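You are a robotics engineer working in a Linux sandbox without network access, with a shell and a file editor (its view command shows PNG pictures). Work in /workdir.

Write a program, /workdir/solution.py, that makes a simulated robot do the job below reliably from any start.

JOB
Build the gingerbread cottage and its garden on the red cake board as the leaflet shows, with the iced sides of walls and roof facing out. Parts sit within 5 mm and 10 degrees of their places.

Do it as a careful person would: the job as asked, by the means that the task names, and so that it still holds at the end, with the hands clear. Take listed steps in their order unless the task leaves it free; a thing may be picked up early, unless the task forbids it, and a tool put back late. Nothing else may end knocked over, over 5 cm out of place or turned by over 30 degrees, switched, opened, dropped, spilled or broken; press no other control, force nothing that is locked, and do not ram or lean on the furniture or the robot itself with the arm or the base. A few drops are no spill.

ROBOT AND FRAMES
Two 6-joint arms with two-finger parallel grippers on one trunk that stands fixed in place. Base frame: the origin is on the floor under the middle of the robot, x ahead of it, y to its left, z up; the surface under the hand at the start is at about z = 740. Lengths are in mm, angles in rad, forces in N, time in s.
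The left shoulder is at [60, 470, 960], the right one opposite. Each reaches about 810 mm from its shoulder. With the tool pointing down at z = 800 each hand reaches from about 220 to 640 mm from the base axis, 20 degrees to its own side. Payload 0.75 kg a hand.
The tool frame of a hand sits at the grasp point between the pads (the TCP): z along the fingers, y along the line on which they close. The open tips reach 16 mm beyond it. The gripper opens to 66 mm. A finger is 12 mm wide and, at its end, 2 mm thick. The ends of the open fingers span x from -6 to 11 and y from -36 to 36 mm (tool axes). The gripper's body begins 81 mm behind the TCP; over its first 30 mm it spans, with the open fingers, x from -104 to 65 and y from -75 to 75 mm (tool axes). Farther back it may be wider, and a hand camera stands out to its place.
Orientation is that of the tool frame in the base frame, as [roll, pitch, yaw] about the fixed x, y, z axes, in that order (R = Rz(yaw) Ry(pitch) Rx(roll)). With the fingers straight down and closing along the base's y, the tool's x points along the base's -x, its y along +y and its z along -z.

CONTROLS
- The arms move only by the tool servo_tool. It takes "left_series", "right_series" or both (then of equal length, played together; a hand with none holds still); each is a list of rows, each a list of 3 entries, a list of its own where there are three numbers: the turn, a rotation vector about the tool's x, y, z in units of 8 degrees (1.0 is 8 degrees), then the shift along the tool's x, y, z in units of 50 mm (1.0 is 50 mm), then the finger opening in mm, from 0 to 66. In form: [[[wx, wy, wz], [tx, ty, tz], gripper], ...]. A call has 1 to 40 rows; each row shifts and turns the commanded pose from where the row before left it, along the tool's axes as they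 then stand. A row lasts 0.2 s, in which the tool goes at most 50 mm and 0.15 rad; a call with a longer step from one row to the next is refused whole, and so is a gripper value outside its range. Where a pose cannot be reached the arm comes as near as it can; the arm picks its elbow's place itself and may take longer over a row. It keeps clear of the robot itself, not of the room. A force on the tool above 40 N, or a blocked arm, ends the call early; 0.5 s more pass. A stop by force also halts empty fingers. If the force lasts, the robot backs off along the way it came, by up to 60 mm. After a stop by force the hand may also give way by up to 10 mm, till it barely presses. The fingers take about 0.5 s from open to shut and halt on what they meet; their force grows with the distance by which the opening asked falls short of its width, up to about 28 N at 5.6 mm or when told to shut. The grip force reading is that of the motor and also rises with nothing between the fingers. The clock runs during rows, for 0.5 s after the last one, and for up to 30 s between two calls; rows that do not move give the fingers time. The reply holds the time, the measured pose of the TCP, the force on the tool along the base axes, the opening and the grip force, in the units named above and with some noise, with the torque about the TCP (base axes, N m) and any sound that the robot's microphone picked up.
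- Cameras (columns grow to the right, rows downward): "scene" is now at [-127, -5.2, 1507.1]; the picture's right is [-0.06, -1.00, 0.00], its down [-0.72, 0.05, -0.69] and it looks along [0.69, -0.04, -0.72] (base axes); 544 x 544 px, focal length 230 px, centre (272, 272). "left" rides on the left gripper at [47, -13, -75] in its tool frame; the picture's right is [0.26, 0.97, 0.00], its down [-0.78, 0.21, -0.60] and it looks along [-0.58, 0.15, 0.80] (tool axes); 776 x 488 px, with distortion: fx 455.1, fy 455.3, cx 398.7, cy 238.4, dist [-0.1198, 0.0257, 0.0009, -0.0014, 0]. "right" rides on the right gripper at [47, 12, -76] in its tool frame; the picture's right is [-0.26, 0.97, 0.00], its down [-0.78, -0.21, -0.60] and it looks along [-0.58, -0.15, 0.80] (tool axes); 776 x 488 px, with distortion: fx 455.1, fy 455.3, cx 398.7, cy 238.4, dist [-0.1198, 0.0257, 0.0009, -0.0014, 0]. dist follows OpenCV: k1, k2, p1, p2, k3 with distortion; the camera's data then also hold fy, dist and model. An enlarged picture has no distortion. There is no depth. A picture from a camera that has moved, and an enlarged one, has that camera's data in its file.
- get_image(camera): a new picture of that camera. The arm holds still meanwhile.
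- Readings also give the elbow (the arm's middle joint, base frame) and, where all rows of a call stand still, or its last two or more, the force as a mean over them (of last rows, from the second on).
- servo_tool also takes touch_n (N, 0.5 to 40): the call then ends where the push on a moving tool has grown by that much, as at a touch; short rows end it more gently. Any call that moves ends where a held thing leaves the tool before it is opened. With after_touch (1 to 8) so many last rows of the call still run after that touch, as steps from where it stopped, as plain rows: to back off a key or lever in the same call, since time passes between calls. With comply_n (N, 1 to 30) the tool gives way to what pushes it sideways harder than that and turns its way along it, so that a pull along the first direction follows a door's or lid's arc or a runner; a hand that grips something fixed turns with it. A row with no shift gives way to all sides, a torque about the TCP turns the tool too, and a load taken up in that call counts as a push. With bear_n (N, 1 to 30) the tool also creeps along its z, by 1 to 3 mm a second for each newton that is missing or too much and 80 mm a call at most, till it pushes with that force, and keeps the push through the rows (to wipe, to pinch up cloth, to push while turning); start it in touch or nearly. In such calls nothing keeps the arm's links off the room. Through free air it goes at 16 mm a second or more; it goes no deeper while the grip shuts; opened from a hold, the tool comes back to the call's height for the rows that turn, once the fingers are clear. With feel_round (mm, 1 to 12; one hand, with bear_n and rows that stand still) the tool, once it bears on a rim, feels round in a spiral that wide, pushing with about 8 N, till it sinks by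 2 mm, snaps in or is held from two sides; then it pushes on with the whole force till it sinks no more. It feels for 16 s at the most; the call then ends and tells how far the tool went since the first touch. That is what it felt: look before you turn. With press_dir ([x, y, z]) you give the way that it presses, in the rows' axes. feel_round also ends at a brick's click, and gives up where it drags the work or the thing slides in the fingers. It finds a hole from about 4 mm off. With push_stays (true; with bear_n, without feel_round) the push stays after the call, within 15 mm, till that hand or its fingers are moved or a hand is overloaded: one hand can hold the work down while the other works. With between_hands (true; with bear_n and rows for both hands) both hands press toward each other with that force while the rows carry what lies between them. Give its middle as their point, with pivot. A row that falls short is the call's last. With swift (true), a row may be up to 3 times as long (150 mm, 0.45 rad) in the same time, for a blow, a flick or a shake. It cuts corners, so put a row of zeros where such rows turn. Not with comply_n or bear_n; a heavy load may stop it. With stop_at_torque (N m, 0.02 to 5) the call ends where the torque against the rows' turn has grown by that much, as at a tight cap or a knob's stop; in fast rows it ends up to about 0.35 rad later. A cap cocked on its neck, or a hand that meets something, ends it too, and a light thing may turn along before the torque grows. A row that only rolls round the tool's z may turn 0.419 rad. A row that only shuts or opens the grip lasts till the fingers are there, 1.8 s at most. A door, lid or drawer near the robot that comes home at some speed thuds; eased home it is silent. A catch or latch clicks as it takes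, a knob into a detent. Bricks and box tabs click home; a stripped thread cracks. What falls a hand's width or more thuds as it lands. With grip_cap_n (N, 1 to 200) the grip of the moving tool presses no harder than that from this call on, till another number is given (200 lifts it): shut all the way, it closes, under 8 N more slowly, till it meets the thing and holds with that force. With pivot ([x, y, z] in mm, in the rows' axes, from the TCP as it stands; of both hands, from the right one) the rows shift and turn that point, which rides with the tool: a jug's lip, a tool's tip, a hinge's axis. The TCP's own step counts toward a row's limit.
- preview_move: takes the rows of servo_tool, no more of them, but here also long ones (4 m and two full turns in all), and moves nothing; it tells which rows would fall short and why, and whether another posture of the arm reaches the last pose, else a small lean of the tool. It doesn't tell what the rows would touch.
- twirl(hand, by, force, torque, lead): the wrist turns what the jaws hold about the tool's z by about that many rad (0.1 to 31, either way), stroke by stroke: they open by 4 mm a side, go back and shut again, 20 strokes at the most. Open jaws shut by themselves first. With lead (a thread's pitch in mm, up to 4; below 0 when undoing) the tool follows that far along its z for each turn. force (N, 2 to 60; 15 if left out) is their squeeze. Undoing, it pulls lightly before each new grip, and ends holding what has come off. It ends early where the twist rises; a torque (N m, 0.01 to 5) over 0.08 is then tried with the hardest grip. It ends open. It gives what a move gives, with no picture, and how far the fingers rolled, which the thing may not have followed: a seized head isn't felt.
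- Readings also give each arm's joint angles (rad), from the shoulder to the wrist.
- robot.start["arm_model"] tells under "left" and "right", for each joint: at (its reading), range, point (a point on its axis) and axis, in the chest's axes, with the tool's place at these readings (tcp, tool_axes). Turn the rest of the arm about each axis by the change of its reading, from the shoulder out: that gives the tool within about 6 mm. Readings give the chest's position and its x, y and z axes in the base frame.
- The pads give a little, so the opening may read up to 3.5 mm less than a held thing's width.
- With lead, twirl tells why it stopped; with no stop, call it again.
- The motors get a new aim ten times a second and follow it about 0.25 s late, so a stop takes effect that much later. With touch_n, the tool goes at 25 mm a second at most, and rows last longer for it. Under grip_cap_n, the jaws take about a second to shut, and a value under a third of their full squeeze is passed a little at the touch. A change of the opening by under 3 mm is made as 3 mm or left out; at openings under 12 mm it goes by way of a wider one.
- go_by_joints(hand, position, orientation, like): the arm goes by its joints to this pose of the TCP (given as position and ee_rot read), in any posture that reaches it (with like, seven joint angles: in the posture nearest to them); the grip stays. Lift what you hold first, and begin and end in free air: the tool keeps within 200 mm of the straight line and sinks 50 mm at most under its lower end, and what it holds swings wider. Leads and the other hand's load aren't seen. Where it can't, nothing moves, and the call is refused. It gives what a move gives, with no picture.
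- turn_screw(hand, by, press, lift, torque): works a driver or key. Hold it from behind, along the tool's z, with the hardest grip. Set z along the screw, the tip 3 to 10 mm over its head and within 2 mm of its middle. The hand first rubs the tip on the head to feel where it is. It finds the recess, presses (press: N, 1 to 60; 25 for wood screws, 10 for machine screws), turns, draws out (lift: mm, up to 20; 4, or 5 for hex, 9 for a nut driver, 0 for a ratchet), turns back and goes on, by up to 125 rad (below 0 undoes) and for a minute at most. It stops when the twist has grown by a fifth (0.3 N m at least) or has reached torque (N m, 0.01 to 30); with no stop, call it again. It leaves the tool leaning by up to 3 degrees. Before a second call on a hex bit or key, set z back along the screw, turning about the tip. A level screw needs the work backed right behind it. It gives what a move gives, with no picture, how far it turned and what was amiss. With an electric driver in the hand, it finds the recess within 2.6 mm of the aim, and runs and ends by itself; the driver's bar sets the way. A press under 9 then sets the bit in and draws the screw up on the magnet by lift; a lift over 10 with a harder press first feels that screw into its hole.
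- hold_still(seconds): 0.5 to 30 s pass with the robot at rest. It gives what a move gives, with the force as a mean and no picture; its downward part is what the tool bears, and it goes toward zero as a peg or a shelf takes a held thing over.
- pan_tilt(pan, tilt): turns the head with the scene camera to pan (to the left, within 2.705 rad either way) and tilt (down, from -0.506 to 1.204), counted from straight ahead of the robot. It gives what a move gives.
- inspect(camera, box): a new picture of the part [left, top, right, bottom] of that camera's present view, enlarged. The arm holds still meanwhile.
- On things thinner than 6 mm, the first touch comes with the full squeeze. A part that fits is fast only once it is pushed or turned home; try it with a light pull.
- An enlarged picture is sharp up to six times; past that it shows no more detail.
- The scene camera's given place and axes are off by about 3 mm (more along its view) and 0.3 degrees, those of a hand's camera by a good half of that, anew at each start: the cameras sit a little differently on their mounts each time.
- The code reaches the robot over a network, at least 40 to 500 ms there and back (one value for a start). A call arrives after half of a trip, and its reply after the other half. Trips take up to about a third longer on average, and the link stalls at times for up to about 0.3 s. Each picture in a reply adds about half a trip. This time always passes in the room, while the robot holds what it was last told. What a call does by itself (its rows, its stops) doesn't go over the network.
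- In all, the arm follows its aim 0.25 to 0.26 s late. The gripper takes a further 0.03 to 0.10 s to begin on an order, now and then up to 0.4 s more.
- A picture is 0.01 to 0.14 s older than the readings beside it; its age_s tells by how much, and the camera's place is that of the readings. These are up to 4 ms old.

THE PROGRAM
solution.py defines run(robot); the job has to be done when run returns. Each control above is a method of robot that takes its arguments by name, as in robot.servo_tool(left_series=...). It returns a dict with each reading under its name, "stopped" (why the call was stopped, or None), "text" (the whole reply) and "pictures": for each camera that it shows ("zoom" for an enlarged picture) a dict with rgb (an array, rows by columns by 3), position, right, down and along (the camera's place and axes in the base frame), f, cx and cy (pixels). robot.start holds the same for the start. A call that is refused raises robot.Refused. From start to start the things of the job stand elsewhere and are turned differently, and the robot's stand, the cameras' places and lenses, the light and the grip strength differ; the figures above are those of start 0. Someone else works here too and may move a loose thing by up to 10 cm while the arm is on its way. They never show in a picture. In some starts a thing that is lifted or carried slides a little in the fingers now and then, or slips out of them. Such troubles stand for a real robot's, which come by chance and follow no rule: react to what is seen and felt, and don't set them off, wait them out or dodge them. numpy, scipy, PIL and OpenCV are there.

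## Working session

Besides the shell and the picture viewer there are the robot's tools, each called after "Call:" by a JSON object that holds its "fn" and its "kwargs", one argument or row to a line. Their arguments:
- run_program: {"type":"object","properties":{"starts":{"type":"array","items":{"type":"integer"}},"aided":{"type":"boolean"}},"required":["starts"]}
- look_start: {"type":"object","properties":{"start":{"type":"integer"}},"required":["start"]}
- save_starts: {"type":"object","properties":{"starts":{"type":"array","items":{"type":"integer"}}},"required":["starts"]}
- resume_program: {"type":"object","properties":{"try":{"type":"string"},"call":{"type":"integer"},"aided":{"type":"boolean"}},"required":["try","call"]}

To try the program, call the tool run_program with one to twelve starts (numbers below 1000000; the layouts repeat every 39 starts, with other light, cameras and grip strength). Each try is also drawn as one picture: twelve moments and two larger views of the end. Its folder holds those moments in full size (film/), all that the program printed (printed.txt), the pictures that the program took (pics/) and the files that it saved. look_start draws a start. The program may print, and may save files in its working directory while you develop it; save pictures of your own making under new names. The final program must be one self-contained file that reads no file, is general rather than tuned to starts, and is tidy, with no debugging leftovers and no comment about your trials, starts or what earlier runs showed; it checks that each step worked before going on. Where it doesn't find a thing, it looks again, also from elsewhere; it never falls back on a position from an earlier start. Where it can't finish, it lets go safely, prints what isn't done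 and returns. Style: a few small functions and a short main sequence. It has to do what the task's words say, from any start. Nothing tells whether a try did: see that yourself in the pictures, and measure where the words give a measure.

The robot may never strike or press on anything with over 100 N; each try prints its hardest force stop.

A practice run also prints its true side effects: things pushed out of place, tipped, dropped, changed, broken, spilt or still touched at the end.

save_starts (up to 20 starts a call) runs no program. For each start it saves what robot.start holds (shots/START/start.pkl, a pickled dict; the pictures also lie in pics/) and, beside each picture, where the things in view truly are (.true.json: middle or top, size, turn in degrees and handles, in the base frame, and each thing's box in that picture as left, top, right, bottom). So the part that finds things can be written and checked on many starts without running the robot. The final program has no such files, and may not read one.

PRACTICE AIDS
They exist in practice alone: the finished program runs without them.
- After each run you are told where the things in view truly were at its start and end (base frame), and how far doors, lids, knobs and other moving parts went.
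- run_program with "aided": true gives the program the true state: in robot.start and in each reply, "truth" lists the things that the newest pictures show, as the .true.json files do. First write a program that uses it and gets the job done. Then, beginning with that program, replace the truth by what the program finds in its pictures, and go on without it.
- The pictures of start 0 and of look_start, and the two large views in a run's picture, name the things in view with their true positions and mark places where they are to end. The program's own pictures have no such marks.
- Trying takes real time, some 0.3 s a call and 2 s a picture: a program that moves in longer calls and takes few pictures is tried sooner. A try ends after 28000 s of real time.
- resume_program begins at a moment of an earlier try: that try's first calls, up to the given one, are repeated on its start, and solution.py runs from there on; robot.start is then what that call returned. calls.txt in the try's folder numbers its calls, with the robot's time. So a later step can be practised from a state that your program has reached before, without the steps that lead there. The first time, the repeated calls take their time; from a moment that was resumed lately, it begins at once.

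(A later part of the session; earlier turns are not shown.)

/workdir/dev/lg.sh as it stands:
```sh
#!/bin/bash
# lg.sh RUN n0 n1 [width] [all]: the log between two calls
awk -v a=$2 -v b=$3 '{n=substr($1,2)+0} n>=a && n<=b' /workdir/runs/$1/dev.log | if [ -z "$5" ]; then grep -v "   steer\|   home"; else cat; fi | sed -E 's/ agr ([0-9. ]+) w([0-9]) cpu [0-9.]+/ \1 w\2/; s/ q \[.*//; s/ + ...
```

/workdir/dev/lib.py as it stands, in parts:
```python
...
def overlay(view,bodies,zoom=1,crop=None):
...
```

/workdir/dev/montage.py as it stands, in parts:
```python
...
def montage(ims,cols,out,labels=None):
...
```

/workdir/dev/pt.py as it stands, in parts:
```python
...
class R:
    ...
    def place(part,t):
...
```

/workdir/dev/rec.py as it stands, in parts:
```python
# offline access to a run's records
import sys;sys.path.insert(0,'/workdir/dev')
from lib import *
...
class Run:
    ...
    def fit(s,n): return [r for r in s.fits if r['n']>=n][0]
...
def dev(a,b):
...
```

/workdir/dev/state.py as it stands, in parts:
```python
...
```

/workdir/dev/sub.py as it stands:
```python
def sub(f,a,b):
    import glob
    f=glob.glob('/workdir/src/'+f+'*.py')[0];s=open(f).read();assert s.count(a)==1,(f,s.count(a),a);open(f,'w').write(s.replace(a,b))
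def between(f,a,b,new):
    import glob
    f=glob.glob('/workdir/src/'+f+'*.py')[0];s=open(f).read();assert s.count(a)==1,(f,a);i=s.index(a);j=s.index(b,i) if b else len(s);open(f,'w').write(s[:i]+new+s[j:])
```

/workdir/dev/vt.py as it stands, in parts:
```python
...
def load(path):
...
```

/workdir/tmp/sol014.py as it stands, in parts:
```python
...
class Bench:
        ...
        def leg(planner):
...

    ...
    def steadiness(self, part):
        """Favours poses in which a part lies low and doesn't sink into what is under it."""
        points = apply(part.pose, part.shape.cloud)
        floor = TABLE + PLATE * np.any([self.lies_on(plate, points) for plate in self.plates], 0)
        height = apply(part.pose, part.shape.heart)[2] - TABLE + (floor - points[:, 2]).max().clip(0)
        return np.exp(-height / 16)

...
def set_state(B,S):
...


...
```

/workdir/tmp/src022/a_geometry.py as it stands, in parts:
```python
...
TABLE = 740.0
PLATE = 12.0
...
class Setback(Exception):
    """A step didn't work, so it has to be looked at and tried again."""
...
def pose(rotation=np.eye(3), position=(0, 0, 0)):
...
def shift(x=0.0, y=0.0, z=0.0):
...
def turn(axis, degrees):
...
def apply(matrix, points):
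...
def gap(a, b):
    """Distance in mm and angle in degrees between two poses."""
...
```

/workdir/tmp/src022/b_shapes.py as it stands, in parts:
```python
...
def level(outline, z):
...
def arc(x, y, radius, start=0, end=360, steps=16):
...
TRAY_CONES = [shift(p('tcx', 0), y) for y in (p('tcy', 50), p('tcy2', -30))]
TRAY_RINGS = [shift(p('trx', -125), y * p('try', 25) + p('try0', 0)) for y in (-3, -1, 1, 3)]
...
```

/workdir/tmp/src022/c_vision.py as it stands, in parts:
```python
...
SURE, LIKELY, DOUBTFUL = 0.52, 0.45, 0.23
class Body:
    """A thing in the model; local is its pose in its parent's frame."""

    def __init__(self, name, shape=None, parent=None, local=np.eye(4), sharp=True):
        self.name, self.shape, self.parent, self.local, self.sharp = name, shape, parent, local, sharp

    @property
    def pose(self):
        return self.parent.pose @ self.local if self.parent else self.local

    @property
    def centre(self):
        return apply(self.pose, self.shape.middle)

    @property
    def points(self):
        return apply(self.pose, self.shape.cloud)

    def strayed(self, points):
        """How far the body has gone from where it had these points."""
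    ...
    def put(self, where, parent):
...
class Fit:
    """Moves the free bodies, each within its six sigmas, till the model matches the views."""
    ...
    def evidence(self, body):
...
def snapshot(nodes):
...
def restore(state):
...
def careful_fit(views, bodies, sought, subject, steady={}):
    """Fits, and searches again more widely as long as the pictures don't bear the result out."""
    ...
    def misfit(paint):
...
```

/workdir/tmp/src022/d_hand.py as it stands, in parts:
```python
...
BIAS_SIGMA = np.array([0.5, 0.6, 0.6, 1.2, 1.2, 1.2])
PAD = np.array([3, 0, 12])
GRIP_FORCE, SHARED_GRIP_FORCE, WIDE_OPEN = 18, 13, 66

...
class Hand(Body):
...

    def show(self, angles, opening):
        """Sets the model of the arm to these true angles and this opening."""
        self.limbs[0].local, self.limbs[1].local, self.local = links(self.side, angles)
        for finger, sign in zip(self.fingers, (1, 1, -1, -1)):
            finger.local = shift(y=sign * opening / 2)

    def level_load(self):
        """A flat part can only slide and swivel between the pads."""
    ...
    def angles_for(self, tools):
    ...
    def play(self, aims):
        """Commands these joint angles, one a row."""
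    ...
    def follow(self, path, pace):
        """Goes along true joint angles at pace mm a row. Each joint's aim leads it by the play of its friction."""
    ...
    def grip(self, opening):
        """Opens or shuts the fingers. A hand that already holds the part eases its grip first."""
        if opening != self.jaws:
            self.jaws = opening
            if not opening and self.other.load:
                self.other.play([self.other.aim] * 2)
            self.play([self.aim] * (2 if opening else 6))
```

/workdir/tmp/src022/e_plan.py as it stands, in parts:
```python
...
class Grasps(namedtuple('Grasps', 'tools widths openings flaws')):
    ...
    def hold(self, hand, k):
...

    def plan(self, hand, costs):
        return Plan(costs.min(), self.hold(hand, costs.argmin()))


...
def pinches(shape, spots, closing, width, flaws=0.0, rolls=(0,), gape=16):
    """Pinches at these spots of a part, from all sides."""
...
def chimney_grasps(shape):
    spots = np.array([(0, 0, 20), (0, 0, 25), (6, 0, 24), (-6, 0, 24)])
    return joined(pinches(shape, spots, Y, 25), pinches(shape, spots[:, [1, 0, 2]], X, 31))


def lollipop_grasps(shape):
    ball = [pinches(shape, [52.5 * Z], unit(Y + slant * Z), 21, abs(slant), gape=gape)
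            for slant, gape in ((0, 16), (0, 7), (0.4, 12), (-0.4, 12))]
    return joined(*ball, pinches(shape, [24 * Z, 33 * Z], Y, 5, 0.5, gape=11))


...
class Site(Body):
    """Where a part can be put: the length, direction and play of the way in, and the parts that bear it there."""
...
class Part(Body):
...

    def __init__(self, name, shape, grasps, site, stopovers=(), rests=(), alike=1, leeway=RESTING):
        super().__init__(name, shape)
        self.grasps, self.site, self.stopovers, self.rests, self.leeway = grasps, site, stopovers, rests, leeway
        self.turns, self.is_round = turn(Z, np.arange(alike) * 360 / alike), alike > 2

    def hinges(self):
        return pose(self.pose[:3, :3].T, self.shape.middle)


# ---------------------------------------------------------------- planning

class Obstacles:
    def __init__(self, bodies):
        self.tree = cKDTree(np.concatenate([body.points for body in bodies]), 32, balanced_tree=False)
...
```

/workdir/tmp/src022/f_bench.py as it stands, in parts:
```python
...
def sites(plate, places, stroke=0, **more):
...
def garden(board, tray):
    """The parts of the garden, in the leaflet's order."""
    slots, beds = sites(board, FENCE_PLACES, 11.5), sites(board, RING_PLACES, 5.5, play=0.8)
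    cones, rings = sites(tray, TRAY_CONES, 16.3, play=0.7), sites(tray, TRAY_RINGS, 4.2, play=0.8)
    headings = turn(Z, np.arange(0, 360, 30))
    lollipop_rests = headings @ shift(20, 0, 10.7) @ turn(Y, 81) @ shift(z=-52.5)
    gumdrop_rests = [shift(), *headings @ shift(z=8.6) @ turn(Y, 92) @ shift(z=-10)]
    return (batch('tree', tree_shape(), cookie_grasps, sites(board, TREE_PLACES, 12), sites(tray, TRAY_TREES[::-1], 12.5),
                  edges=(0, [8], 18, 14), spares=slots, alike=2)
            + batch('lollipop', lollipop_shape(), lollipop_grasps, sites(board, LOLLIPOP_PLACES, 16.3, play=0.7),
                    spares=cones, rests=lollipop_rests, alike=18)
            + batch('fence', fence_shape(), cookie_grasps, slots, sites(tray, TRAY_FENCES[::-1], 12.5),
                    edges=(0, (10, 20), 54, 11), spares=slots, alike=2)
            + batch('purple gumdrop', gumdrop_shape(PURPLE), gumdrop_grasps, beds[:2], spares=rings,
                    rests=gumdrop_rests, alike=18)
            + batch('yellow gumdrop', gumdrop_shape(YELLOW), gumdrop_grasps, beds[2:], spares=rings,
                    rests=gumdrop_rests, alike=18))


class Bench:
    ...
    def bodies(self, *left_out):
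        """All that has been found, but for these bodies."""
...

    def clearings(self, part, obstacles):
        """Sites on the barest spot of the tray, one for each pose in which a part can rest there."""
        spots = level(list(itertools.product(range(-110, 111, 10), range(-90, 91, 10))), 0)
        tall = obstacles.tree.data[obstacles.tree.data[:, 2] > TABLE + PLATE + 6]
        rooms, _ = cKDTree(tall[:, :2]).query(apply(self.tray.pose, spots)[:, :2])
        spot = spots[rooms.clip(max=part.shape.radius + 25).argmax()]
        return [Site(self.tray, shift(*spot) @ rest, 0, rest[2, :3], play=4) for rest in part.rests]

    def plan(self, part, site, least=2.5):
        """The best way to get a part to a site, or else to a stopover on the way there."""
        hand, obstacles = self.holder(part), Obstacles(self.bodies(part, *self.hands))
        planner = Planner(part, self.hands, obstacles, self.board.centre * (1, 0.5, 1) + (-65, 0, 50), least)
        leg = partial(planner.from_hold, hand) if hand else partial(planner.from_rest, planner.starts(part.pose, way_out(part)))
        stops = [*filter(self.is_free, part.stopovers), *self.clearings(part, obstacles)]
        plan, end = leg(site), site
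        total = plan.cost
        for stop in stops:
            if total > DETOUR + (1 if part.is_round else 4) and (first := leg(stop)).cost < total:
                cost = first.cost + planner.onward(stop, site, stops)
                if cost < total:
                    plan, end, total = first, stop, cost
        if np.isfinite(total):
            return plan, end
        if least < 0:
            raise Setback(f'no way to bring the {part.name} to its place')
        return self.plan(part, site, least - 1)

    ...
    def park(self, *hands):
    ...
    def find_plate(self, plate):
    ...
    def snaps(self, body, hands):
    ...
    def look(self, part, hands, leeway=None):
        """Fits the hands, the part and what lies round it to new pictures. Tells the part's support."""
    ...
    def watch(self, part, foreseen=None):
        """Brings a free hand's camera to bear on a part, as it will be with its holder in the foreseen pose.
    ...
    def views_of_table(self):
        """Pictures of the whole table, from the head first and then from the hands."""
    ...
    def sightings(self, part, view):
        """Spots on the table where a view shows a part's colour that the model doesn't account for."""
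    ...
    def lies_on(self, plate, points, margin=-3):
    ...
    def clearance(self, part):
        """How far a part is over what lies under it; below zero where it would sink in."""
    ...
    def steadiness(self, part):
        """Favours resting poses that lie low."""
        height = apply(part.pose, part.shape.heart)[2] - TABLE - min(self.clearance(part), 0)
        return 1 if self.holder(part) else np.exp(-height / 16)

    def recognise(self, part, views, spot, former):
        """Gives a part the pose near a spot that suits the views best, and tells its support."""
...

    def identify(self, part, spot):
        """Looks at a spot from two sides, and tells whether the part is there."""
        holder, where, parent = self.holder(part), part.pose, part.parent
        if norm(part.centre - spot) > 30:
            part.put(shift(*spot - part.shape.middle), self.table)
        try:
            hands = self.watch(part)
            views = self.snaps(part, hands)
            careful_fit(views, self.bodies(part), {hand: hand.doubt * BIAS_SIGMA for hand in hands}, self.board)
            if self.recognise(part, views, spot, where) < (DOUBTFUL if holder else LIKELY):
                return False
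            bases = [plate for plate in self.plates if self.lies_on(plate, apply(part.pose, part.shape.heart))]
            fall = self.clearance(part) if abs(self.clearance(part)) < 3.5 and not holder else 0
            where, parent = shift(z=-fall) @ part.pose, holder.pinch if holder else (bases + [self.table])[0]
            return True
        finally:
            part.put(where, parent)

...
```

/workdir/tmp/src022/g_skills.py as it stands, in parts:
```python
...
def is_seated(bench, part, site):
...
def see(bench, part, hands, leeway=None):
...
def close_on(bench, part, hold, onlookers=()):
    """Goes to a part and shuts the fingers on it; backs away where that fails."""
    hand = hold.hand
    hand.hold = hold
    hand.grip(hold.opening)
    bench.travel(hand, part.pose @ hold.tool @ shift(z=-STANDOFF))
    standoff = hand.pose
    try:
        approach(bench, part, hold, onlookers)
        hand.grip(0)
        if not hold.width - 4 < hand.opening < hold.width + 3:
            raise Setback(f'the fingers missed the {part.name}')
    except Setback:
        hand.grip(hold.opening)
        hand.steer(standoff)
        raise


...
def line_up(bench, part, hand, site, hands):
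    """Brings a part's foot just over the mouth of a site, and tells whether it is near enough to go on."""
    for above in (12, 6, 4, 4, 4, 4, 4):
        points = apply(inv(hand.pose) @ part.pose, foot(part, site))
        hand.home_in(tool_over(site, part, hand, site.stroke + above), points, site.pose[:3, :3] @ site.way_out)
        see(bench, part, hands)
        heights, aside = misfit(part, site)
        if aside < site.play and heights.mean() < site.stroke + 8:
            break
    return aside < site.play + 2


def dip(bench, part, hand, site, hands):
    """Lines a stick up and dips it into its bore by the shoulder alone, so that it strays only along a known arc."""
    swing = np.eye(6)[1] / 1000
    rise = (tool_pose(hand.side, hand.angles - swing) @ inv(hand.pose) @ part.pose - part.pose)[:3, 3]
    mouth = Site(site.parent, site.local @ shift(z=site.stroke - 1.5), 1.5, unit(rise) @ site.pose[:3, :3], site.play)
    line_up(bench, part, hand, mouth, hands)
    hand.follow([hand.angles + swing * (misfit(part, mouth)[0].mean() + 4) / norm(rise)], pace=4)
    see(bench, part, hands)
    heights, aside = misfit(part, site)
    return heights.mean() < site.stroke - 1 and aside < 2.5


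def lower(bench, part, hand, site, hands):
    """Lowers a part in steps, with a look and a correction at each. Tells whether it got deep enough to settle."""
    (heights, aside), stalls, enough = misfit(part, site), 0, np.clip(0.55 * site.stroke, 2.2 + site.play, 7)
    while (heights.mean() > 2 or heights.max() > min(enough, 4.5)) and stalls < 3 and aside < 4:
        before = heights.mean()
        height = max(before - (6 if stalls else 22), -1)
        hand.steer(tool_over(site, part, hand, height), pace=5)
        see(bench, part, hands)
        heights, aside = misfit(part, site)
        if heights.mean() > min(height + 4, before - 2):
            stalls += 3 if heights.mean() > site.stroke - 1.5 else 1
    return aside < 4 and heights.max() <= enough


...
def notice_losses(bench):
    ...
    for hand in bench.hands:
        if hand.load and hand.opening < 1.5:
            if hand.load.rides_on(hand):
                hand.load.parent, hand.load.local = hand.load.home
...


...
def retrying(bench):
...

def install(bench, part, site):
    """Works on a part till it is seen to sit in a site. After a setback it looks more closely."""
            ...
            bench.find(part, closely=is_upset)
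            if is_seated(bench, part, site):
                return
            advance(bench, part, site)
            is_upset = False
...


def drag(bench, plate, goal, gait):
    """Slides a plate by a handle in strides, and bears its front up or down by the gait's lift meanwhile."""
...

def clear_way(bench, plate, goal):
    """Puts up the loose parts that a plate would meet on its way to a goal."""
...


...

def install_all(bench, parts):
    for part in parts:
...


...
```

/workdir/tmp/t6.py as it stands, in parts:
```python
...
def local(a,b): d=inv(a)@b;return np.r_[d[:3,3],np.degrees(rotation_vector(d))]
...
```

```bash
cd /workdir; diff -r src tmp/src022 && cat > tmp/ed.py <<'EOF'
import sys;sys.path.insert(0,'/workdir/dev')
from sub import *
# grip
sub('d','''    def show(self, angles, opening):''','''    @property
    def is_empty(self):
        return self.opening < self.jaws + 1

    def show(self, angles, opening):''')
sub('d','self.play([self.aim] * (2 if opening else 6))','self.play([self.aim] * (2 if opening > GENTLY_SHUT else 6))')
sub('d','GRIP_FORCE, SHARED_GRIP_FORCE, WIDE_OPEN = 18, 13, 66','GRIP_FORCE, SHARED_GRIP_FORCE = 18, 13\nWIDE_OPEN, GENTLY_SHUT = 66, 2')
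sub('e','[24 * Z, 33 * Z], Y, 5, 0.5, gape=11','[24 * Z, 33 * Z], Y, 5, 3, gape=11')
sub('e','pinches(shape, spots, Y, 25), pinches(shape, spots[:, [1, 0, 2]], X, 31)','pinches(shape, spots, Y, 24.5), pinches(shape, spots[:, [1, 0, 2]], X, 30)')
sub('e','''        return pose(self.pose[:3, :3].T, self.shape.middle)
''','''        return pose(self.pose[:3, :3].T, self.shape.middle)

    def shun(self, tool):
        """Adds to the cost of the grasps that are like this one."""
        distances, degrees = gap(self.turns[:, None] @ tool, self.grasps.tools)
        self.grasps = self.grasps._replace(flaws=self.grasps.flaws + ((distances < 10) & (degrees < 20)).any(0))
''')
sub('g','''        hand.grip(0)
        if not hold.width - 4 < hand.opening < hold.width + 3:
            raise Setback(f'the fingers missed the {part.name}')
    except Setback:
''','''        hand.grip(GENTLY_SHUT if hold.width < 6 else 0)
        if hand.is_empty or not hold.width - 5 < hand.opening < hold.width + 3:
            raise Setback(f'the fingers missed the {part.name}')
    except Setback:
        part.shun(hold.tool)
''')
sub('g','if hand.load and hand.opening < 1.5:','if hand.load and hand.is_empty:')
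# stirring
between('g','''    see(bench, part, hands)
    heights, aside = misfit(part, site)
    return heights.mean() < site.stroke - 1 and aside < 2.5''','def lower(','''    for radius in (0, 1.5, 2.5):
        if radius:
            stir(hand, radius)
        see(bench, part, hands)
        heights, aside = misfit(part, site)
        if heights.mean() < site.stroke - 2 or aside > 3.5:
            return aside < 3


''')
sub('g','''def dip(bench''','''def stir(hand, radius):
    """Goes round a small level circle and back to its middle, and keeps pressing as before."""
    circle = turn(Z, np.arange(0, 361, 30))[:, :3, 0] * radius
    hand.follow(hand.angles_for(pose(position=[*circle, 0 * X]) @ hand.pose), pace=3)


def dip(bench''')
sub('g','''"""Lines a stick up and dips it into its bore by the shoulder alone, so that it strays only along a known arc."""''',
 '''"""Dips a stick into its bore by the shoulder alone, which strays only along a known arc. Stirs it off the rim."""''')
# clear_way
sub('g','''def install(bench, part, site):''','''def install(bench, part, site, is_done=is_seated):''')
sub('g','''            if is_seated(bench, part, site):
                return
            advance''','''            if is_done(bench, part, site):
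                return
            advance''')
between('g','def clear_way(','def install_all(','''def is_on_plate(bench, part, site):
    return part.parent in bench.plates


def clear_way(bench, plate, goal):
    """Puts up the loose parts that a plate would meet on its way to a goal."""
    ways = np.linspace(0, (goal - plate.pose)[:3, 3], 10)
    for part in bench.parts:
        if part.parent is bench.table and bench.lies_on(plate, part.centre - ways, part.shape.radius + 5).any():
            install(bench, part, [*bench.stopovers(part), part.site][0], is_on_plate)


def slide(bench, plate, x, gait, slack=20):
    """Slides a plate over the table to this distance from the robot, but no farther off than it stood at first."""
    goal = shift(min(x - plate.site.pose[0, 3], 0)) @ plate.site.pose
    if gap(plate.pose, goal)[0] > slack - 3:
        clear_way(bench, plate, goal)
    for _ in range(6):
        with retrying(bench):
            bench.park(*bench.hands)
            bench.find_plate(plate)
            if gap(plate.pose, goal)[0] < slack:
                return
            drag(bench, plate, goal, gait)
    print(f'The {plate.name} would not slide to its place.')


''')
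sub('f','''    cones, rings = sites(tray, TRAY_CONES, 16.3, play=0.7), sites(tray, TRAY_RINGS, 4.2, play=0.8)
    headings = turn(Z, np.arange(0, 360, 30))''','''    rings, headings = sites(tray, TRAY_RINGS, 4.2, play=0.8), turn(Z, np.arange(0, 360, 30))''')
sub('f','spares=cones, rests=lollipop_rests','rests=lollipop_rests')
between('f','    def clearings(','    def plan(','''    def stopovers(self, part):
        """Sites on the barest spot of the tray, one for each pose in which a part can rest, and its free holders."""
        spots = level(list(itertools.product(range(-110, 111, 10), range(-90, 91, 10))), 0)
        points = np.concatenate([body.points for body in self.bodies(part, *self.hands)])
        rooms, _ = cKDTree(points[points[:, 2] > TABLE + PLATE + 6, :2]).query(apply(self.tray.pose, spots)[:, :2])
        spot = spots[rooms.clip(max=part.shape.radius + 25).argmax()]
        return [*(Site(self.tray, shift(*spot) @ rest, 0, rest[2, :3], play=4) for rest in part.rests),
                *filter(self.is_free, part.holders)]

''')
sub('f','''        stops = [*filter(self.is_free, part.stopovers), *self.clearings(part, obstacles)]
        plan, end = leg(site), site
''','''        plan, end, stops = leg(site), site, self.stopovers(part)
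''')
sub('e','site, stopovers=(), rests=()','site, holders=(), rests=()')
sub('e','self.grasps, self.site, self.stopovers, self.rests, self.leeway = grasps, site, stopovers, rests, leeway','self.grasps, self.site, self.holders, self.rests, self.leeway = grasps, site, holders, rests, leeway')
# finding
sub('f','return 1 if self.holder(part) else np.exp(-height / 16)','return np.exp(-height / 16)')
between('f','    def identify(',None,'''    def close_views(self, part):
        """Pictures of a part from two sides, with the hands fitted to them."""
        hands = self.watch(part)
        views = self.snaps(part, hands)
        careful_fit(views, self.bodies(part), {hand: hand.doubt * BIAS_SIGMA for hand in hands}, self.board)
        return views

    def identify(self, part, spot):
        """Looks closely at a spot, and tells whether the part lies there."""
        where, parent = part.pose, part.parent
        if norm(part.centre - spot) > 30:
            part.put(shift(*spot - part.shape.middle), self.table)
        try:
            if self.recognise(part, self.close_views(part), spot, where) < LIKELY:
                return False
            bases = [plate for plate in self.plates if self.lies_on(plate, apply(part.pose, part.shape.heart))]
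            fall = self.clearance(part) if abs(self.clearance(part)) < 3.5 else 0
            where, parent = shift(z=-fall) @ part.pose, (bases + [self.table])[0]
            return True
        finally:
            part.put(where, parent)

    def find_in_hand(self, part):
        """Looks closely at a held part for how it has slid and swivelled between the pads."""
        pinch, views = part.parent, self.close_views(part)
        hands = {view.camera.parent: 0.3 * BIAS_SIGMA for view in views[1:]}
        before, fits = snapshot([pinch, *hands]), []
        for degrees in range(0, 360, 20):
            restore(before)
            pinch.local = pinch.local @ turn(Y, degrees)
            fits.append(Fit(views, self.bodies(), {pinch: (4, 0.3, 4, 0.5, 8, 0.5)}, hands))
        best = max(fits, key=lambda fit: fit.support(part) + 0.06 * (fit is fits[0]))
        restore(best.state if best.support(part) > DOUBTFUL else before)
        return best.support(part) > DOUBTFUL

    def confirms(self, part):
        """Whether a new look bears out where a part is. The farther that moves it, the clearer it has to be."""
        holder, points = self.holder(part), part.points
        before = snapshot([holder, holder.pinch] if holder else [part])
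        support = self.look(part, [holder] if holder else [])
        if support > min(LIKELY + 0.15 * part.is_round + (0 if holder else part.strayed(points) / 40), 0.7):
            return True
        restore(before)

    def find_at_rest(self, part, closely):
        """Looks for a part where it was thought to be, and then anywhere on the table."""
        if part.parent:
            self.park(*self.hands)
            for plate in self.plates:
                self.find_plate(plate)
            if not closely and self.confirms(part) or self.identify(part, part.centre):
                return True
        part.parent = None
        return any(self.identify(part, spot) for view in self.views_of_table() for spot in self.sightings(part, view))

    def find(self, part, closely=False):
        """Makes sure of where a part is, by a glance if that will do."""
        if part.parent and not closely and self.confirms(part):
            return
        if not (self.find_in_hand(part) if self.holder(part) else self.find_at_rest(part, closely)):
            raise Setback(f'the {part.name} is not to be found')
''')
EOF
python tmp/ed.py; grep -n "TRAY_CONES\|stopovers\|clearings" src/*.py dev/*.py | head -20
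cat > tmp/id2.py <<'EOF'
import sys;sys.path.insert(0,'/workdir/dev')
argv=sys.argv;sys.argv=argv[:1]
from rec import *
import time
R=Run(argv[1]);ims=[];labs=[]
for n in argv[2:]:
    r=[x for x in R.fits if x['n']==int(n) and x.get('what')=='identify'][0]
    set_state(R.B,r['pre']);V=R.views(r);B=R.B;part=R.N[r['subject']]
    print(n,part.name,'parent',part.parent.name)
    if part.parent.name!='pinch': continue
    t=time.time();hands=[v.camera.parent for v in V[1:]]
    careful_fit(V,B.bodies(part),{h:h.doubt*BIAS_SIGMA for h in hands},B.board)
    pinch=part.parent;H={h:0.3*BIAS_SIGMA for h in hands};before,fits=snapshot([pinch,*H]),[];p0=pinch.local
    for d in range(0,360,20):
        restore(before);pinch.local=pinch.local@turn(Y,d)
        fits.append(Fit(V,B.bodies(),{pinch:(4,.3,4,.5,8,.5)},H))
    print(' '.join(f'{f.support(part):.2f}' for f in fits))
    print(' '.join(f'{f.evidence(part):.0f}' for f in fits))
    best=max(fits,key=lambda f:f.support(part)+0.06*(f is fits[0]));restore(best.state)
    c=min(r['truth'],key=lambda t:norm(np.array(t['centre'])-part.centre))
    print('moved',dev(p0,pinch.local),'est-true',part.centre-c['centre'],'tilt',c['tilt'],np.degrees(np.arccos(part.pose[2,2])),c['name'],'cpu %.1f'%(time.time()-t))
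    for v in V:
        ims.append(cv2.resize(overlay(v,B.bodies()),None,fx=.5,fy=.5,interpolation=cv2.INTER_AREA));labs.append(n)
montage(ims,3,'/workdir/tmp/a.png',labs)
EOF
timeout 500 python tmp/id2.py 022_start40 190 194 372 695 699 1411
```

```text
src/b_shapes.py:251:TRAY_CONES = [shift(p('tcx', 0), y) for y in (p('tcy', 50), p('tcy2', -30))]
src/b_shapes.py:277:                 + spread(TRAY_CONES, collar(p('tc0', 8), p('tc1', 6.5), 3.3, 3.3, p('tc_h', 16), 15))
src/f_bench.py:95:    def stopovers(self, part):
src/f_bench.py:109:        plan, end, stops = leg(site), site, self.stopovers(part)
src/g_skills.py:276:            install(bench, part, [*bench.stopovers(part), part.site][0], is_on_plate)
190 lollipop parent pinch
0.51 0.51 0.15 0.25 0.14 0.15 0.16 0.14 0.12 0.28 0.32 0.21 0.16 0.15 0.23 0.20 0.13 0.24
1 -4 -135 -65 -106 -122 -117 -210 -213 -142 -127 -156 -182 -154 -68 -78 -178 -108
moved [ 0.5 -0.1 -0.5 -0.   3.  -0.3] est-true [-0.8 -1.   0. ] tilt 5 3.0433175992916968 lollipop cpu 6.4
194 lollipop parent pinch
0.55 0.56 0.15 0.33 0.36 0.27 0.25 0.20 0.19 0.36 0.37 0.21 0.27 0.36 0.36 0.37 0.31 0.52
8 11 -148 -54 -46 -101 -101 -168 -220 -109 -102 -220 -115 -57 -44 -41 -92 -3
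moved [-0.9 -0.7 -0.7 -0.   2.  -0.3] est-true [-0.5 -2.2  0.6] tilt 5 2.2155215537101958 lollipop cpu 6.4
372 lollipop parent pinch
0.52 0.53 0.06 0.09 0.16 0.13 0.15 0.18 0.35 0.31 0.35 0.37 0.16 0.25 0.24 0.23 0.21 0.35
-20 -20 -185 -142 -86 -134 -124 -128 -89 -100 -86 -79 -114 -83 -84 -85 -111 -87
moved [ 1.1  0.2 -1.3  0.   4.7  0.3] est-true [ 0.4 -1.3 -0.5] tilt 6 4.351413698144112 lollipop cpu 6.8
695 side wall parent pinch
0.28 0.22 0.16 0.15 0.13 0.19 0.14 0.19 0.15 0.06 0.17 0.16 0.13 0.16 0.16 0.14 0.14 0.23
-126 -157 -221 -224 -209 -194 -212 -158 -203 -237 -197 -170 -203 -187 -212 -203 -188 -157
moved [-0.4  0.4 -3.1 -0.  -2.4  0.2] est-true [10.6  3.  -1.7] tilt 27 26.10366493936023 gingerbread side wall cpu 7.4
699 side wall parent pinch
0.30 0.21 0.22 0.18 0.15 0.12 0.13 0.13 0.13 0.07 0.13 0.10 0.14 0.22 0.19 0.17 0.19 0.23
-102 -158 -155 -179 -187 -227 -213 -194 -199 -250 -212 -234 -175 -150 -177 -162 -159 -136
moved [-0.5 -0.3 -2.2 -0.1 -0.9 -0. ] est-true [ 9.9  2.2 -2.3] tilt 27 26.426230797371648 gingerbread side wall cpu 7.3
1411 roof panel parent pinch
0.25 0.27 0.15 0.10 0.09 0.11 0.11 0.09 0.18 0.17 0.16 0.13 0.12 0.10 0.13 0.15 0.19 0.25
-311 -277 -455 -482 -474 -455 -427 -366 -279 -300 -280 -276 -276 -348 -330 -316 -395 -310
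moved [-1.   0.4  1.1 -0.5  1.7  0.6] est-true [15.2  0.2 -0.4] tilt 50 51.94844897014865 gingerbread roof panel cpu 10.2
```

View /workdir/tmp/a.png

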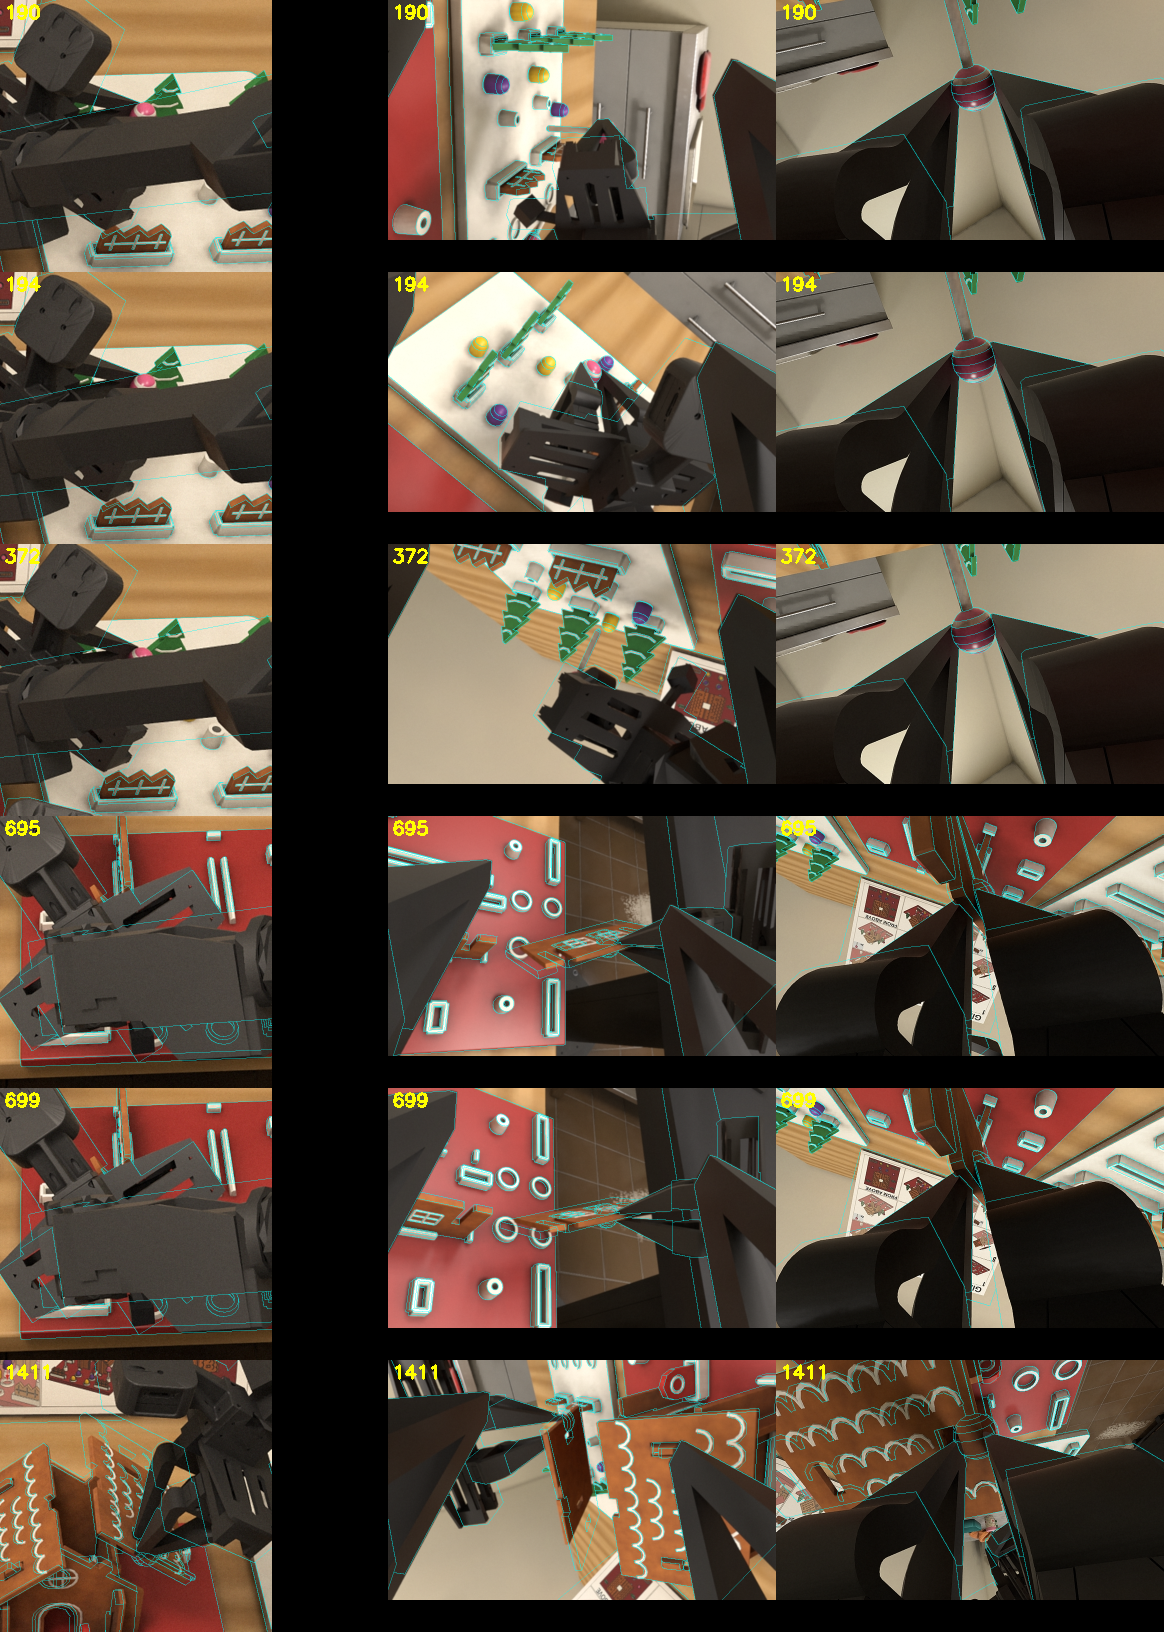

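```bash
cd /workdir; dev/lg.sh 022_start40 640 700 230 | head -60
```

```text
640 travel left to [442.8 146.4 860.3] z [1. 5. -9.] left [1.2 -1. -1.7 -0.1 0.3 -0. ]
642 fit side wall sup 0.65 0.87 0.81 w1 moved [-0.2 -0.4 -0.2 -0.1 0.9 -0.2] left [0.8 -0.7 1.5 0.7 -0.9 0.7] est-true [-2.1 -0.6 -0.5] tilt 0
646 fit side wall sup 0.72 0.81 0.81 w1 moved [0. -0. -0. -0.5 0.4 -0.2] left [-0.7 0.7 0.4 0.1 0.1 0.1] est-true [-2. -0.6 -0.5] tilt 0
653 fit side wall sup 0.70 0.80 0.83 w1 moved [-0.9 -0.3 0.4 -0.2 1.3 0. ] left [-0.2 0.3 0.5 0.1 -0.1 0. ] est-true [-3. -0.9 -0.1] tilt 0
654 shut left 4.2
657 fit side wall sup 0.78 0.87 0.83 w1 moved [0.8 1.3 -1.5 -0. -0.7 -0.9] left [0.3 -0.3 -0.9 -0.1 0.2 -0.1] left.pinch [1.1 -0. 1.4 -1.1 0.2 0.3] est-true [-1.2 0.1 -0.8] tilt 1
657 plan side wall left cost 4.2 pad [11.1 0.1 52.8] w 6.0 -> pad [-8.4 0. 57.1] cpu 1.6
657 hand_over side wall
658 travel left to [359.4 -25.7 880. ] z [-4. -6. -7.] left [-1.2 1.4 -0.8 0.4 -0.2 -0.5]
660 fit side wall sup 0.62 0.86 0.76 w1 moved [0.3 0.9 -1.9 1.7 0.7 0.8] left [-0.2 0.9 -0.6 1. 0.7 1.2] left.pinch [-0.9 0.1 0.7 -0.8 -0.1 -0. ] est-true [-1.3 -1.4 -1.7] tilt 27
662 travel right to [287.2 -25.8 925.6] z [7. -1. -7.] left [-1.4 2.5 -0.6 -0.5 -0.7 0.6]
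665 fit side wall sup 0.59 0.87 0.74 0.77 w1 moved [-0.6 0.5 1.6 0.4 0.1 -1. ] right [-0.8 1. -3.1 -0.4 -0.1 -0.5] left [-0.1 -0.2 0.7 0.1 -0.2 0. ] left.pinch [0.8 0. -0.9 -0.9 0.6 0.4] est-true [-1.5 -0.8 0. ] tilt 27
670 fit side wall sup 0.40 0.82 0.72 0.70 w1 moved [0.1 0.8 0.7 -0. 1.3 -1.2] right [0.1 -0.2 0.3 -0. -0. 0. ] left [0.1 0.4 0.3 0. 0. -0. ] left.pinch [-0.3 -0.1 -0.5 -0.6 1.6 0.2] est-true [-1.5 -1.3 1.1] tilt 27
675 fit side wall sup 0.35 0.60 0.68 0.61 w1 moved [0.5 -1.1 -0.8 0.2 -0.8 0.5] right [0.6 0.1 0.8 0.1 0.1 0. ] left [-0.4 -0.2 0.4 0.1 -0.2 -0.1] left.pinch [-0.9 -0.5 0.9 0.2 -0.8 -0.2] est-true [-1. -2.3 0.4] tilt 27
682 fit side wall sup 0.32 0.59 0.73 0.58 w1 moved [0.9 -0.2 -0.4 -0. 0.4 -0.1] right [-0. 0.2 -0. -0. -0. 0. ] left [0.3 0.1 0. -0. -0. -0.1] left.pinch [-0.9 -0.3 0.2 -0. 0.4 -0.2] est-true [-0.5 -2. -1.2] tilt 26
684 shut right 3.8
684 let_go left
688 fit side wall sup 0.34 0.54 0.73 w2 moved [7.9 0. -3.6 0.1 -1. 2.2] right [0.4 0.6 -0.1 -0.1 0. -0.1] right.pinch [-2.3 -1.4 7.3 -0.7 -2. -1.5] est-true [4.9 -0.5 -2.4] tilt 27
690 fit side wall sup 0.35 0.58 0.73 w3 moved [7. 1.1 -0.9 0.3 -1.6 3.9] right [0.5 0.7 -0.2 -0. -0. -0.1] right.pinch [-3. -1.6 4.2 -1.4 -3.2 -2.6] est-true [11.4 1.8 -4. ] tilt 27
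692 travel left to [439.5 4.9 989.3] z [-3. -8. -5.] left [-2.1 0.5 -5.1 0.2 0.1 -0.5]
695 fit board sup 0.70 0.59 0.58 0.67 w1 moved [0. 0. 0. -0. 0. 0.] left [2.6 -1.1 -1.3 -0.4 0.4 0.4] right [-0.1 -0.4 0.2 -0. 0. 0.1] 
695 identify side wall False at [353.4 -40.2 848. ] tilt 27 on pinch cpu 16.0 est-true [11.4 1.8 -5. ] tilt 27 gingerbread side wall
695 SETBACK the side wall is not to be found
696 travel left to [495.2 61.6 1035.3] z [-3. -9. -4.] left [1.1 1. 4.9 -0.2 -0.1 0.1]
699 fit board sup 0.76 0.61 0.68 0.68 w1 moved [0. 0. 0. -0. 0. 0.] left [0.4 -2.9 2.3 -0.1 -0. 0.2] right [-0.4 -0.1 -0.1 0. 0.1 -0. ] 
699 identify side wall False at [353.4 -40.2 848. ] tilt 27 on pinch cpu 17.2 est-true [10.4 1.8 -5. ] tilt 27 gingerbread side wall
699 SETBACK the side wall is not to be found
700 travel left to [318. 110.7 908.9] z [-4. -8. -4.] left [1. -0.8 -0.6 0.3 0.2 0.3]
```

```bash
cd /workdir; cat > tmp/id2.py <<'EOF'
import sys;sys.path.insert(0,'/workdir/dev')
argv=sys.argv;sys.argv=argv[:1]
from rec import *
import time
R=Run(argv[1]);ims=[];labs=[]
for n in argv[2:]:
    r=[x for x in R.fits if x['n']==int(n) and x.get('what')=='identify'][0]
    set_state(R.B,r['pre']);V=R.views(r);B=R.B;part=R.N[r['subject']]
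    print(n,part.name,'parent',part.parent.name,[ (h.side,h.load and h.load.name) for h in B.hands])
    if part.parent.name!='pinch': continue
    for q in B.parts:
        if q is not part and q.parent is not None and q.parent.name=='pinch': q.parent=None
    t=time.time();hands=[v.camera.parent for v in V[1:]]
    careful_fit(V,B.bodies(part),{h:h.doubt*BIAS_SIGMA for h in hands},B.board)
    pinch=part.parent;H={h:0.3*BIAS_SIGMA for h in hands};before=snapshot([pinch,*H]);p0=pinch.local
    print('pinch',dev(shift(*PAD),p0))
    for sig,reset in ((4,0),(8,0),(4,1),(8,1)):
        fits=[]
        for d in [0,0,0,*range(20,360,20)]:
            restore(before)
            if not part.is_round: pinch.parent.level_load()
            if reset: pinch.local=pose(pinch.local[:3,:3],PAD)
            pinch.local=pinch.local@turn(Y,d)
            fits.append(Fit(V,B.bodies(),{pinch:(sig,.3,sig,.5,8,.5)},H))
        print(sig,reset,' '.join(f'{f.support(part):.2f}' for f in fits))
        best=max(fits,key=lambda f:f.support(part)+0.06*(f is fits[0]));restore(best.state)
        c=min(r['truth'],key=lambda t:norm(np.array(t['centre'])-part.centre))
        print('   moved',dev(p0,pinch.local),'est-true',part.centre-c['centre'],'tilt',c['tilt'],'%.1f'%np.degrees(np.arccos(part.pose[2,2])),c['name'],'cpu %.1f'%(time.time()-t))
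    for v in V:
        ims.append(cv2.resize(overlay(v,B.bodies()),None,fx=.5,fy=.5,interpolation=cv2.INTER_AREA));labs.append(n)
montage(ims,3,'/workdir/tmp/a.png',labs)
EOF
timeout 280 python tmp/id2.py 022_start40 695 699 1411 & (sleep 1; timeout 280 python tmp/id2.py 022_start49 1422 1463 > tmp/o2.txt 2>&1); wait; cat tmp/o2.txt
```

```text
695 side wall parent pinch [('left', None), ('right', 'side wall')]
pinch [-5.3 -1.6 11.5 -1.5 -5.1 -2.6]
4 0 0.47 0.46 0.46 0.26 0.27 0.21 0.25 0.19 0.18 0.15 0.25 0.12 0.18 0.19 0.19 0.23 0.19 0.16 0.35 0.28
   moved [  3.5   1.6 -11.2   1.9   1.4   2.5] est-true [0.9 1.8 1.6] tilt 27 26.7 gingerbread side wall cpu 8.3
8 0 0.43 0.44 0.45 0.26 0.21 0.29 0.19 0.18 0.17 0.17 0.18 0.33 0.16 0.26 0.19 0.21 0.17 0.17 0.29 0.39
   moved [  4.4   1.1 -11.4   1.2   0.6   1.9] est-true [0.7 1.3 1.4] tilt 27 26.4 gingerbread side wall cpu 15.4
4 1 0.41 0.41 0.43 0.26 0.24 0.27 0.15 0.20 0.14 0.17 0.26 0.16 0.13 0.24 0.14 0.23 0.12 0.15 0.28 0.39
   moved [  4.7   1.  -11.7   1.1  -0.8   2.1] est-true [0.8 1.4 1.6] tilt 27 26.0 gingerbread side wall cpu 22.9
8 1 0.43 0.45 0.41 0.20 0.22 0.25 0.14 0.18 0.13 0.16 0.24 0.15 0.08 0.17 0.18 0.26 0.20 0.21 0.27 0.40
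   moved [  4.3   1.6 -11.8   1.8  -0.8   2.6] est-true [0.9 1.8 1.9] tilt 27 26.2 gingerbread side wall cpu 30.7
699 side wall parent pinch [('left', None), ('right', 'side wall')]
pinch [-5.3 -1.6 11.5 -1.5 -5.1 -2.6]
4 0 0.41 0.28 0.40 0.29 0.27 0.24 0.26 0.22 0.18 0.19 0.28 0.23 0.19 0.17 0.23 0.24 0.20 0.20 0.20 0.32
   moved [  1.5   1.1 -13.    1.9  -0.1   2.6] est-true [0.9 3.  4.3] tilt 27 26.4 gingerbread side wall cpu 8.1
8 0 0.39 0.42 0.42 0.26 0.22 0.26 0.24 0.16 0.22 0.21 0.25 0.20 0.20 0.19 0.22 0.22 0.18 0.21 0.21 0.23
   moved [  0.3   1.3 -13.3   2.1   2.1   2.5] est-true [0.5 3.3 5. ] tilt 27 27.1 gingerbread side wall cpu 15.7
4 1 0.43 0.41 0.42 0.29 0.23 0.30 0.24 0.15 0.15 0.18 0.27 0.17 0.10 0.14 0.20 0.21 0.18 0.14 0.18 0.33
   moved [  4.    1.3 -11.5   1.9   0.3   2.3] est-true [0.  1.7 1.7] tilt 27 26.7 gingerbread side wall cpu 23.4
8 1 0.41 0.42 0.43 0.26 0.23 0.28 0.22 0.18 0.17 0.18 0.23 0.21 0.15 0.18 0.22 0.24 0.20 0.21 0.24 0.30
   moved [  4.2   1.3 -12.    1.9   0.7   2.3] est-true [-0.7  1.5  2. ] tilt 27 26.8 gingerbread side wall cpu 31.2
1411 roof panel parent pinch [('left', None), ('right', 'roof panel')]
pinch [ 2.7  0.9 -0.4  1.   7.5 -0.4]
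4 0 0.25 0.27 0.28 0.25 0.16 0.11 0.12 0.11 0.12 0.12 0.24 0.20 0.18 0.15 0.13 0.14 0.14 0.11 0.22 0.29
   moved [-0.3 -0.6  0.4 -1.1  1.8  0.1] est-true [16.2  0.1 -0.9] tilt 50 52.0 gingerbread roof panel cpu 10.6
8 0 0.26 0.25 0.28 0.27 0.16 0.14 0.12 0.11 0.12 0.13 0.24 0.24 0.14 0.14 0.14 0.10 0.16 0.15 0.27 0.26
   moved [-0.9 -0.2  1.2 -1.4  0.8  0.6] est-true [15.7  0.5 -1.5] tilt 50 51.1 gingerbread roof panel cpu 19.4
4 1 0.24 0.27 0.26 0.28 0.16 0.16 0.11 0.12 0.12 0.10 0.24 0.22 0.23 0.13 0.14 0.12 0.12 0.15 0.21 0.26
   moved [-0.3 -1.1  0.7  0.3  1.9  0.2] est-true [16.7 -0.3  0.2] tilt 50 52.1 gingerbread roof panel cpu 28.4
8 1 0.27 0.27 0.25 0.26 0.17 0.14 0.13 0.13 0.12 0.12 0.22 0.21 0.22 0.16 0.12 0.15 0.14 0.17 0.20 0.27
   moved [-1.2 -0.5  2.1  0.1 -0.9  1.1] est-true [16.1  0.3 -1.7] tilt 50 49.4 gingerbread roof panel cpu 37.2
1422 yellow gumdrop parent pinch [('left', None), ('right', 'yellow gumdrop')]
pinch [  1.6   0.4  -0.6   2.3 -14.9  -3.3]
4 0 0.75 0.76 0.76 0.84 0.80 0.73 0.64 0.72 0.68 0.50 0.66 0.70 0.69 0.62 0.68 0.72 0.70 0.58 0.74 0.77
   moved [-0.3 -0.1  0.4  0.2  5.9  0.4] est-true [-45.6  -6.7  20.3] tilt 0 7.1 gumdrop cpu 9.0
8 0 0.76 0.76 0.75 0.82 0.80 0.72 0.68 0.71 0.67 0.45 0.68 0.71 0.66 0.65 0.62 0.70 0.70 0.58 0.73 0.76
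   moved [-0.4 -0.1  0.6  0.2  6.5  0.4] est-true [-45.5  -6.6  20.2] tilt 0 7.6 gumdrop cpu 16.2
4 1 0.79 0.77 0.76 0.85 0.81 0.74 0.68 0.73 0.67 0.64 0.63 0.69 0.71 0.62 0.61 0.67 0.65 0.60 0.73 0.80
   moved [-0.4 -0.2  0.6  0.2  5.6  0.5] est-true [-45.4  -6.6  20.1] tilt 0 6.7 gumdrop cpu 24.7
8 1 0.77 0.78 0.76 0.84 0.82 0.74 0.68 0.73 0.67 0.40 0.65 0.68 0.68 0.60 0.58 0.68 0.67 0.59 0.72 0.77
   moved [-0.3 -0.2  0.6  0.1  5.1  0.5] est-true [-45.4  -6.7  20.1] tilt 0 6.2 gumdrop cpu 33.3
1463 yellow gumdrop parent pinch [('left', None), ('right', 'yellow gumdrop')]
pinch [  2.    1.   -0.6   8.6 -24.5  -1.9]
4 0 0.74 0.71 0.74 0.78 0.81 0.64 0.73 0.64 0.54 0.60 0.71 0.69 0.79 0.69 0.68 0.79 0.76 0.62 0.63 0.73
   moved [-0.6  0.   0.1 -0.  15.2  2.3] est-true [-46.7  54.5   6.6] tilt 0 15.7 gumdrop cpu 8.8
8 0 0.73 0.72 0.74 0.80 0.81 0.70 0.70 0.64 0.53 0.59 0.65 0.75 0.74 0.67 0.76 0.80 0.71 0.62 0.75 0.74
   moved [-0.6  0.   0.1 -0.  14.   2.1] est-true [-46.7  54.5   6.5] tilt 0 14.5 gumdrop cpu 17.1
4 1 0.74 0.75 0.75 0.75 0.81 0.57 0.60 0.65 0.50 0.52 0.66 0.71 0.61 0.65 0.67 0.74 0.68 0.59 0.59 0.74
   moved [-0.6 -0.1  0.2 -0.  14.1  2.3] est-true [-46.6  54.5   6.5] tilt 0 14.6 gumdrop cpu 25.5
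8 1 0.75 0.75 0.75 0.76 0.80 0.62 0.60 0.64 0.54 0.58 0.58 0.73 0.73 0.69 0.72 0.73 0.70 0.65 0.74 0.73
   moved [ 0.2 -0.1 -0.1 -0.  -0.5 -0.1] est-true [-46.8  54.2   6.4] tilt 0 0.1 gumdrop cpu 33.8
```

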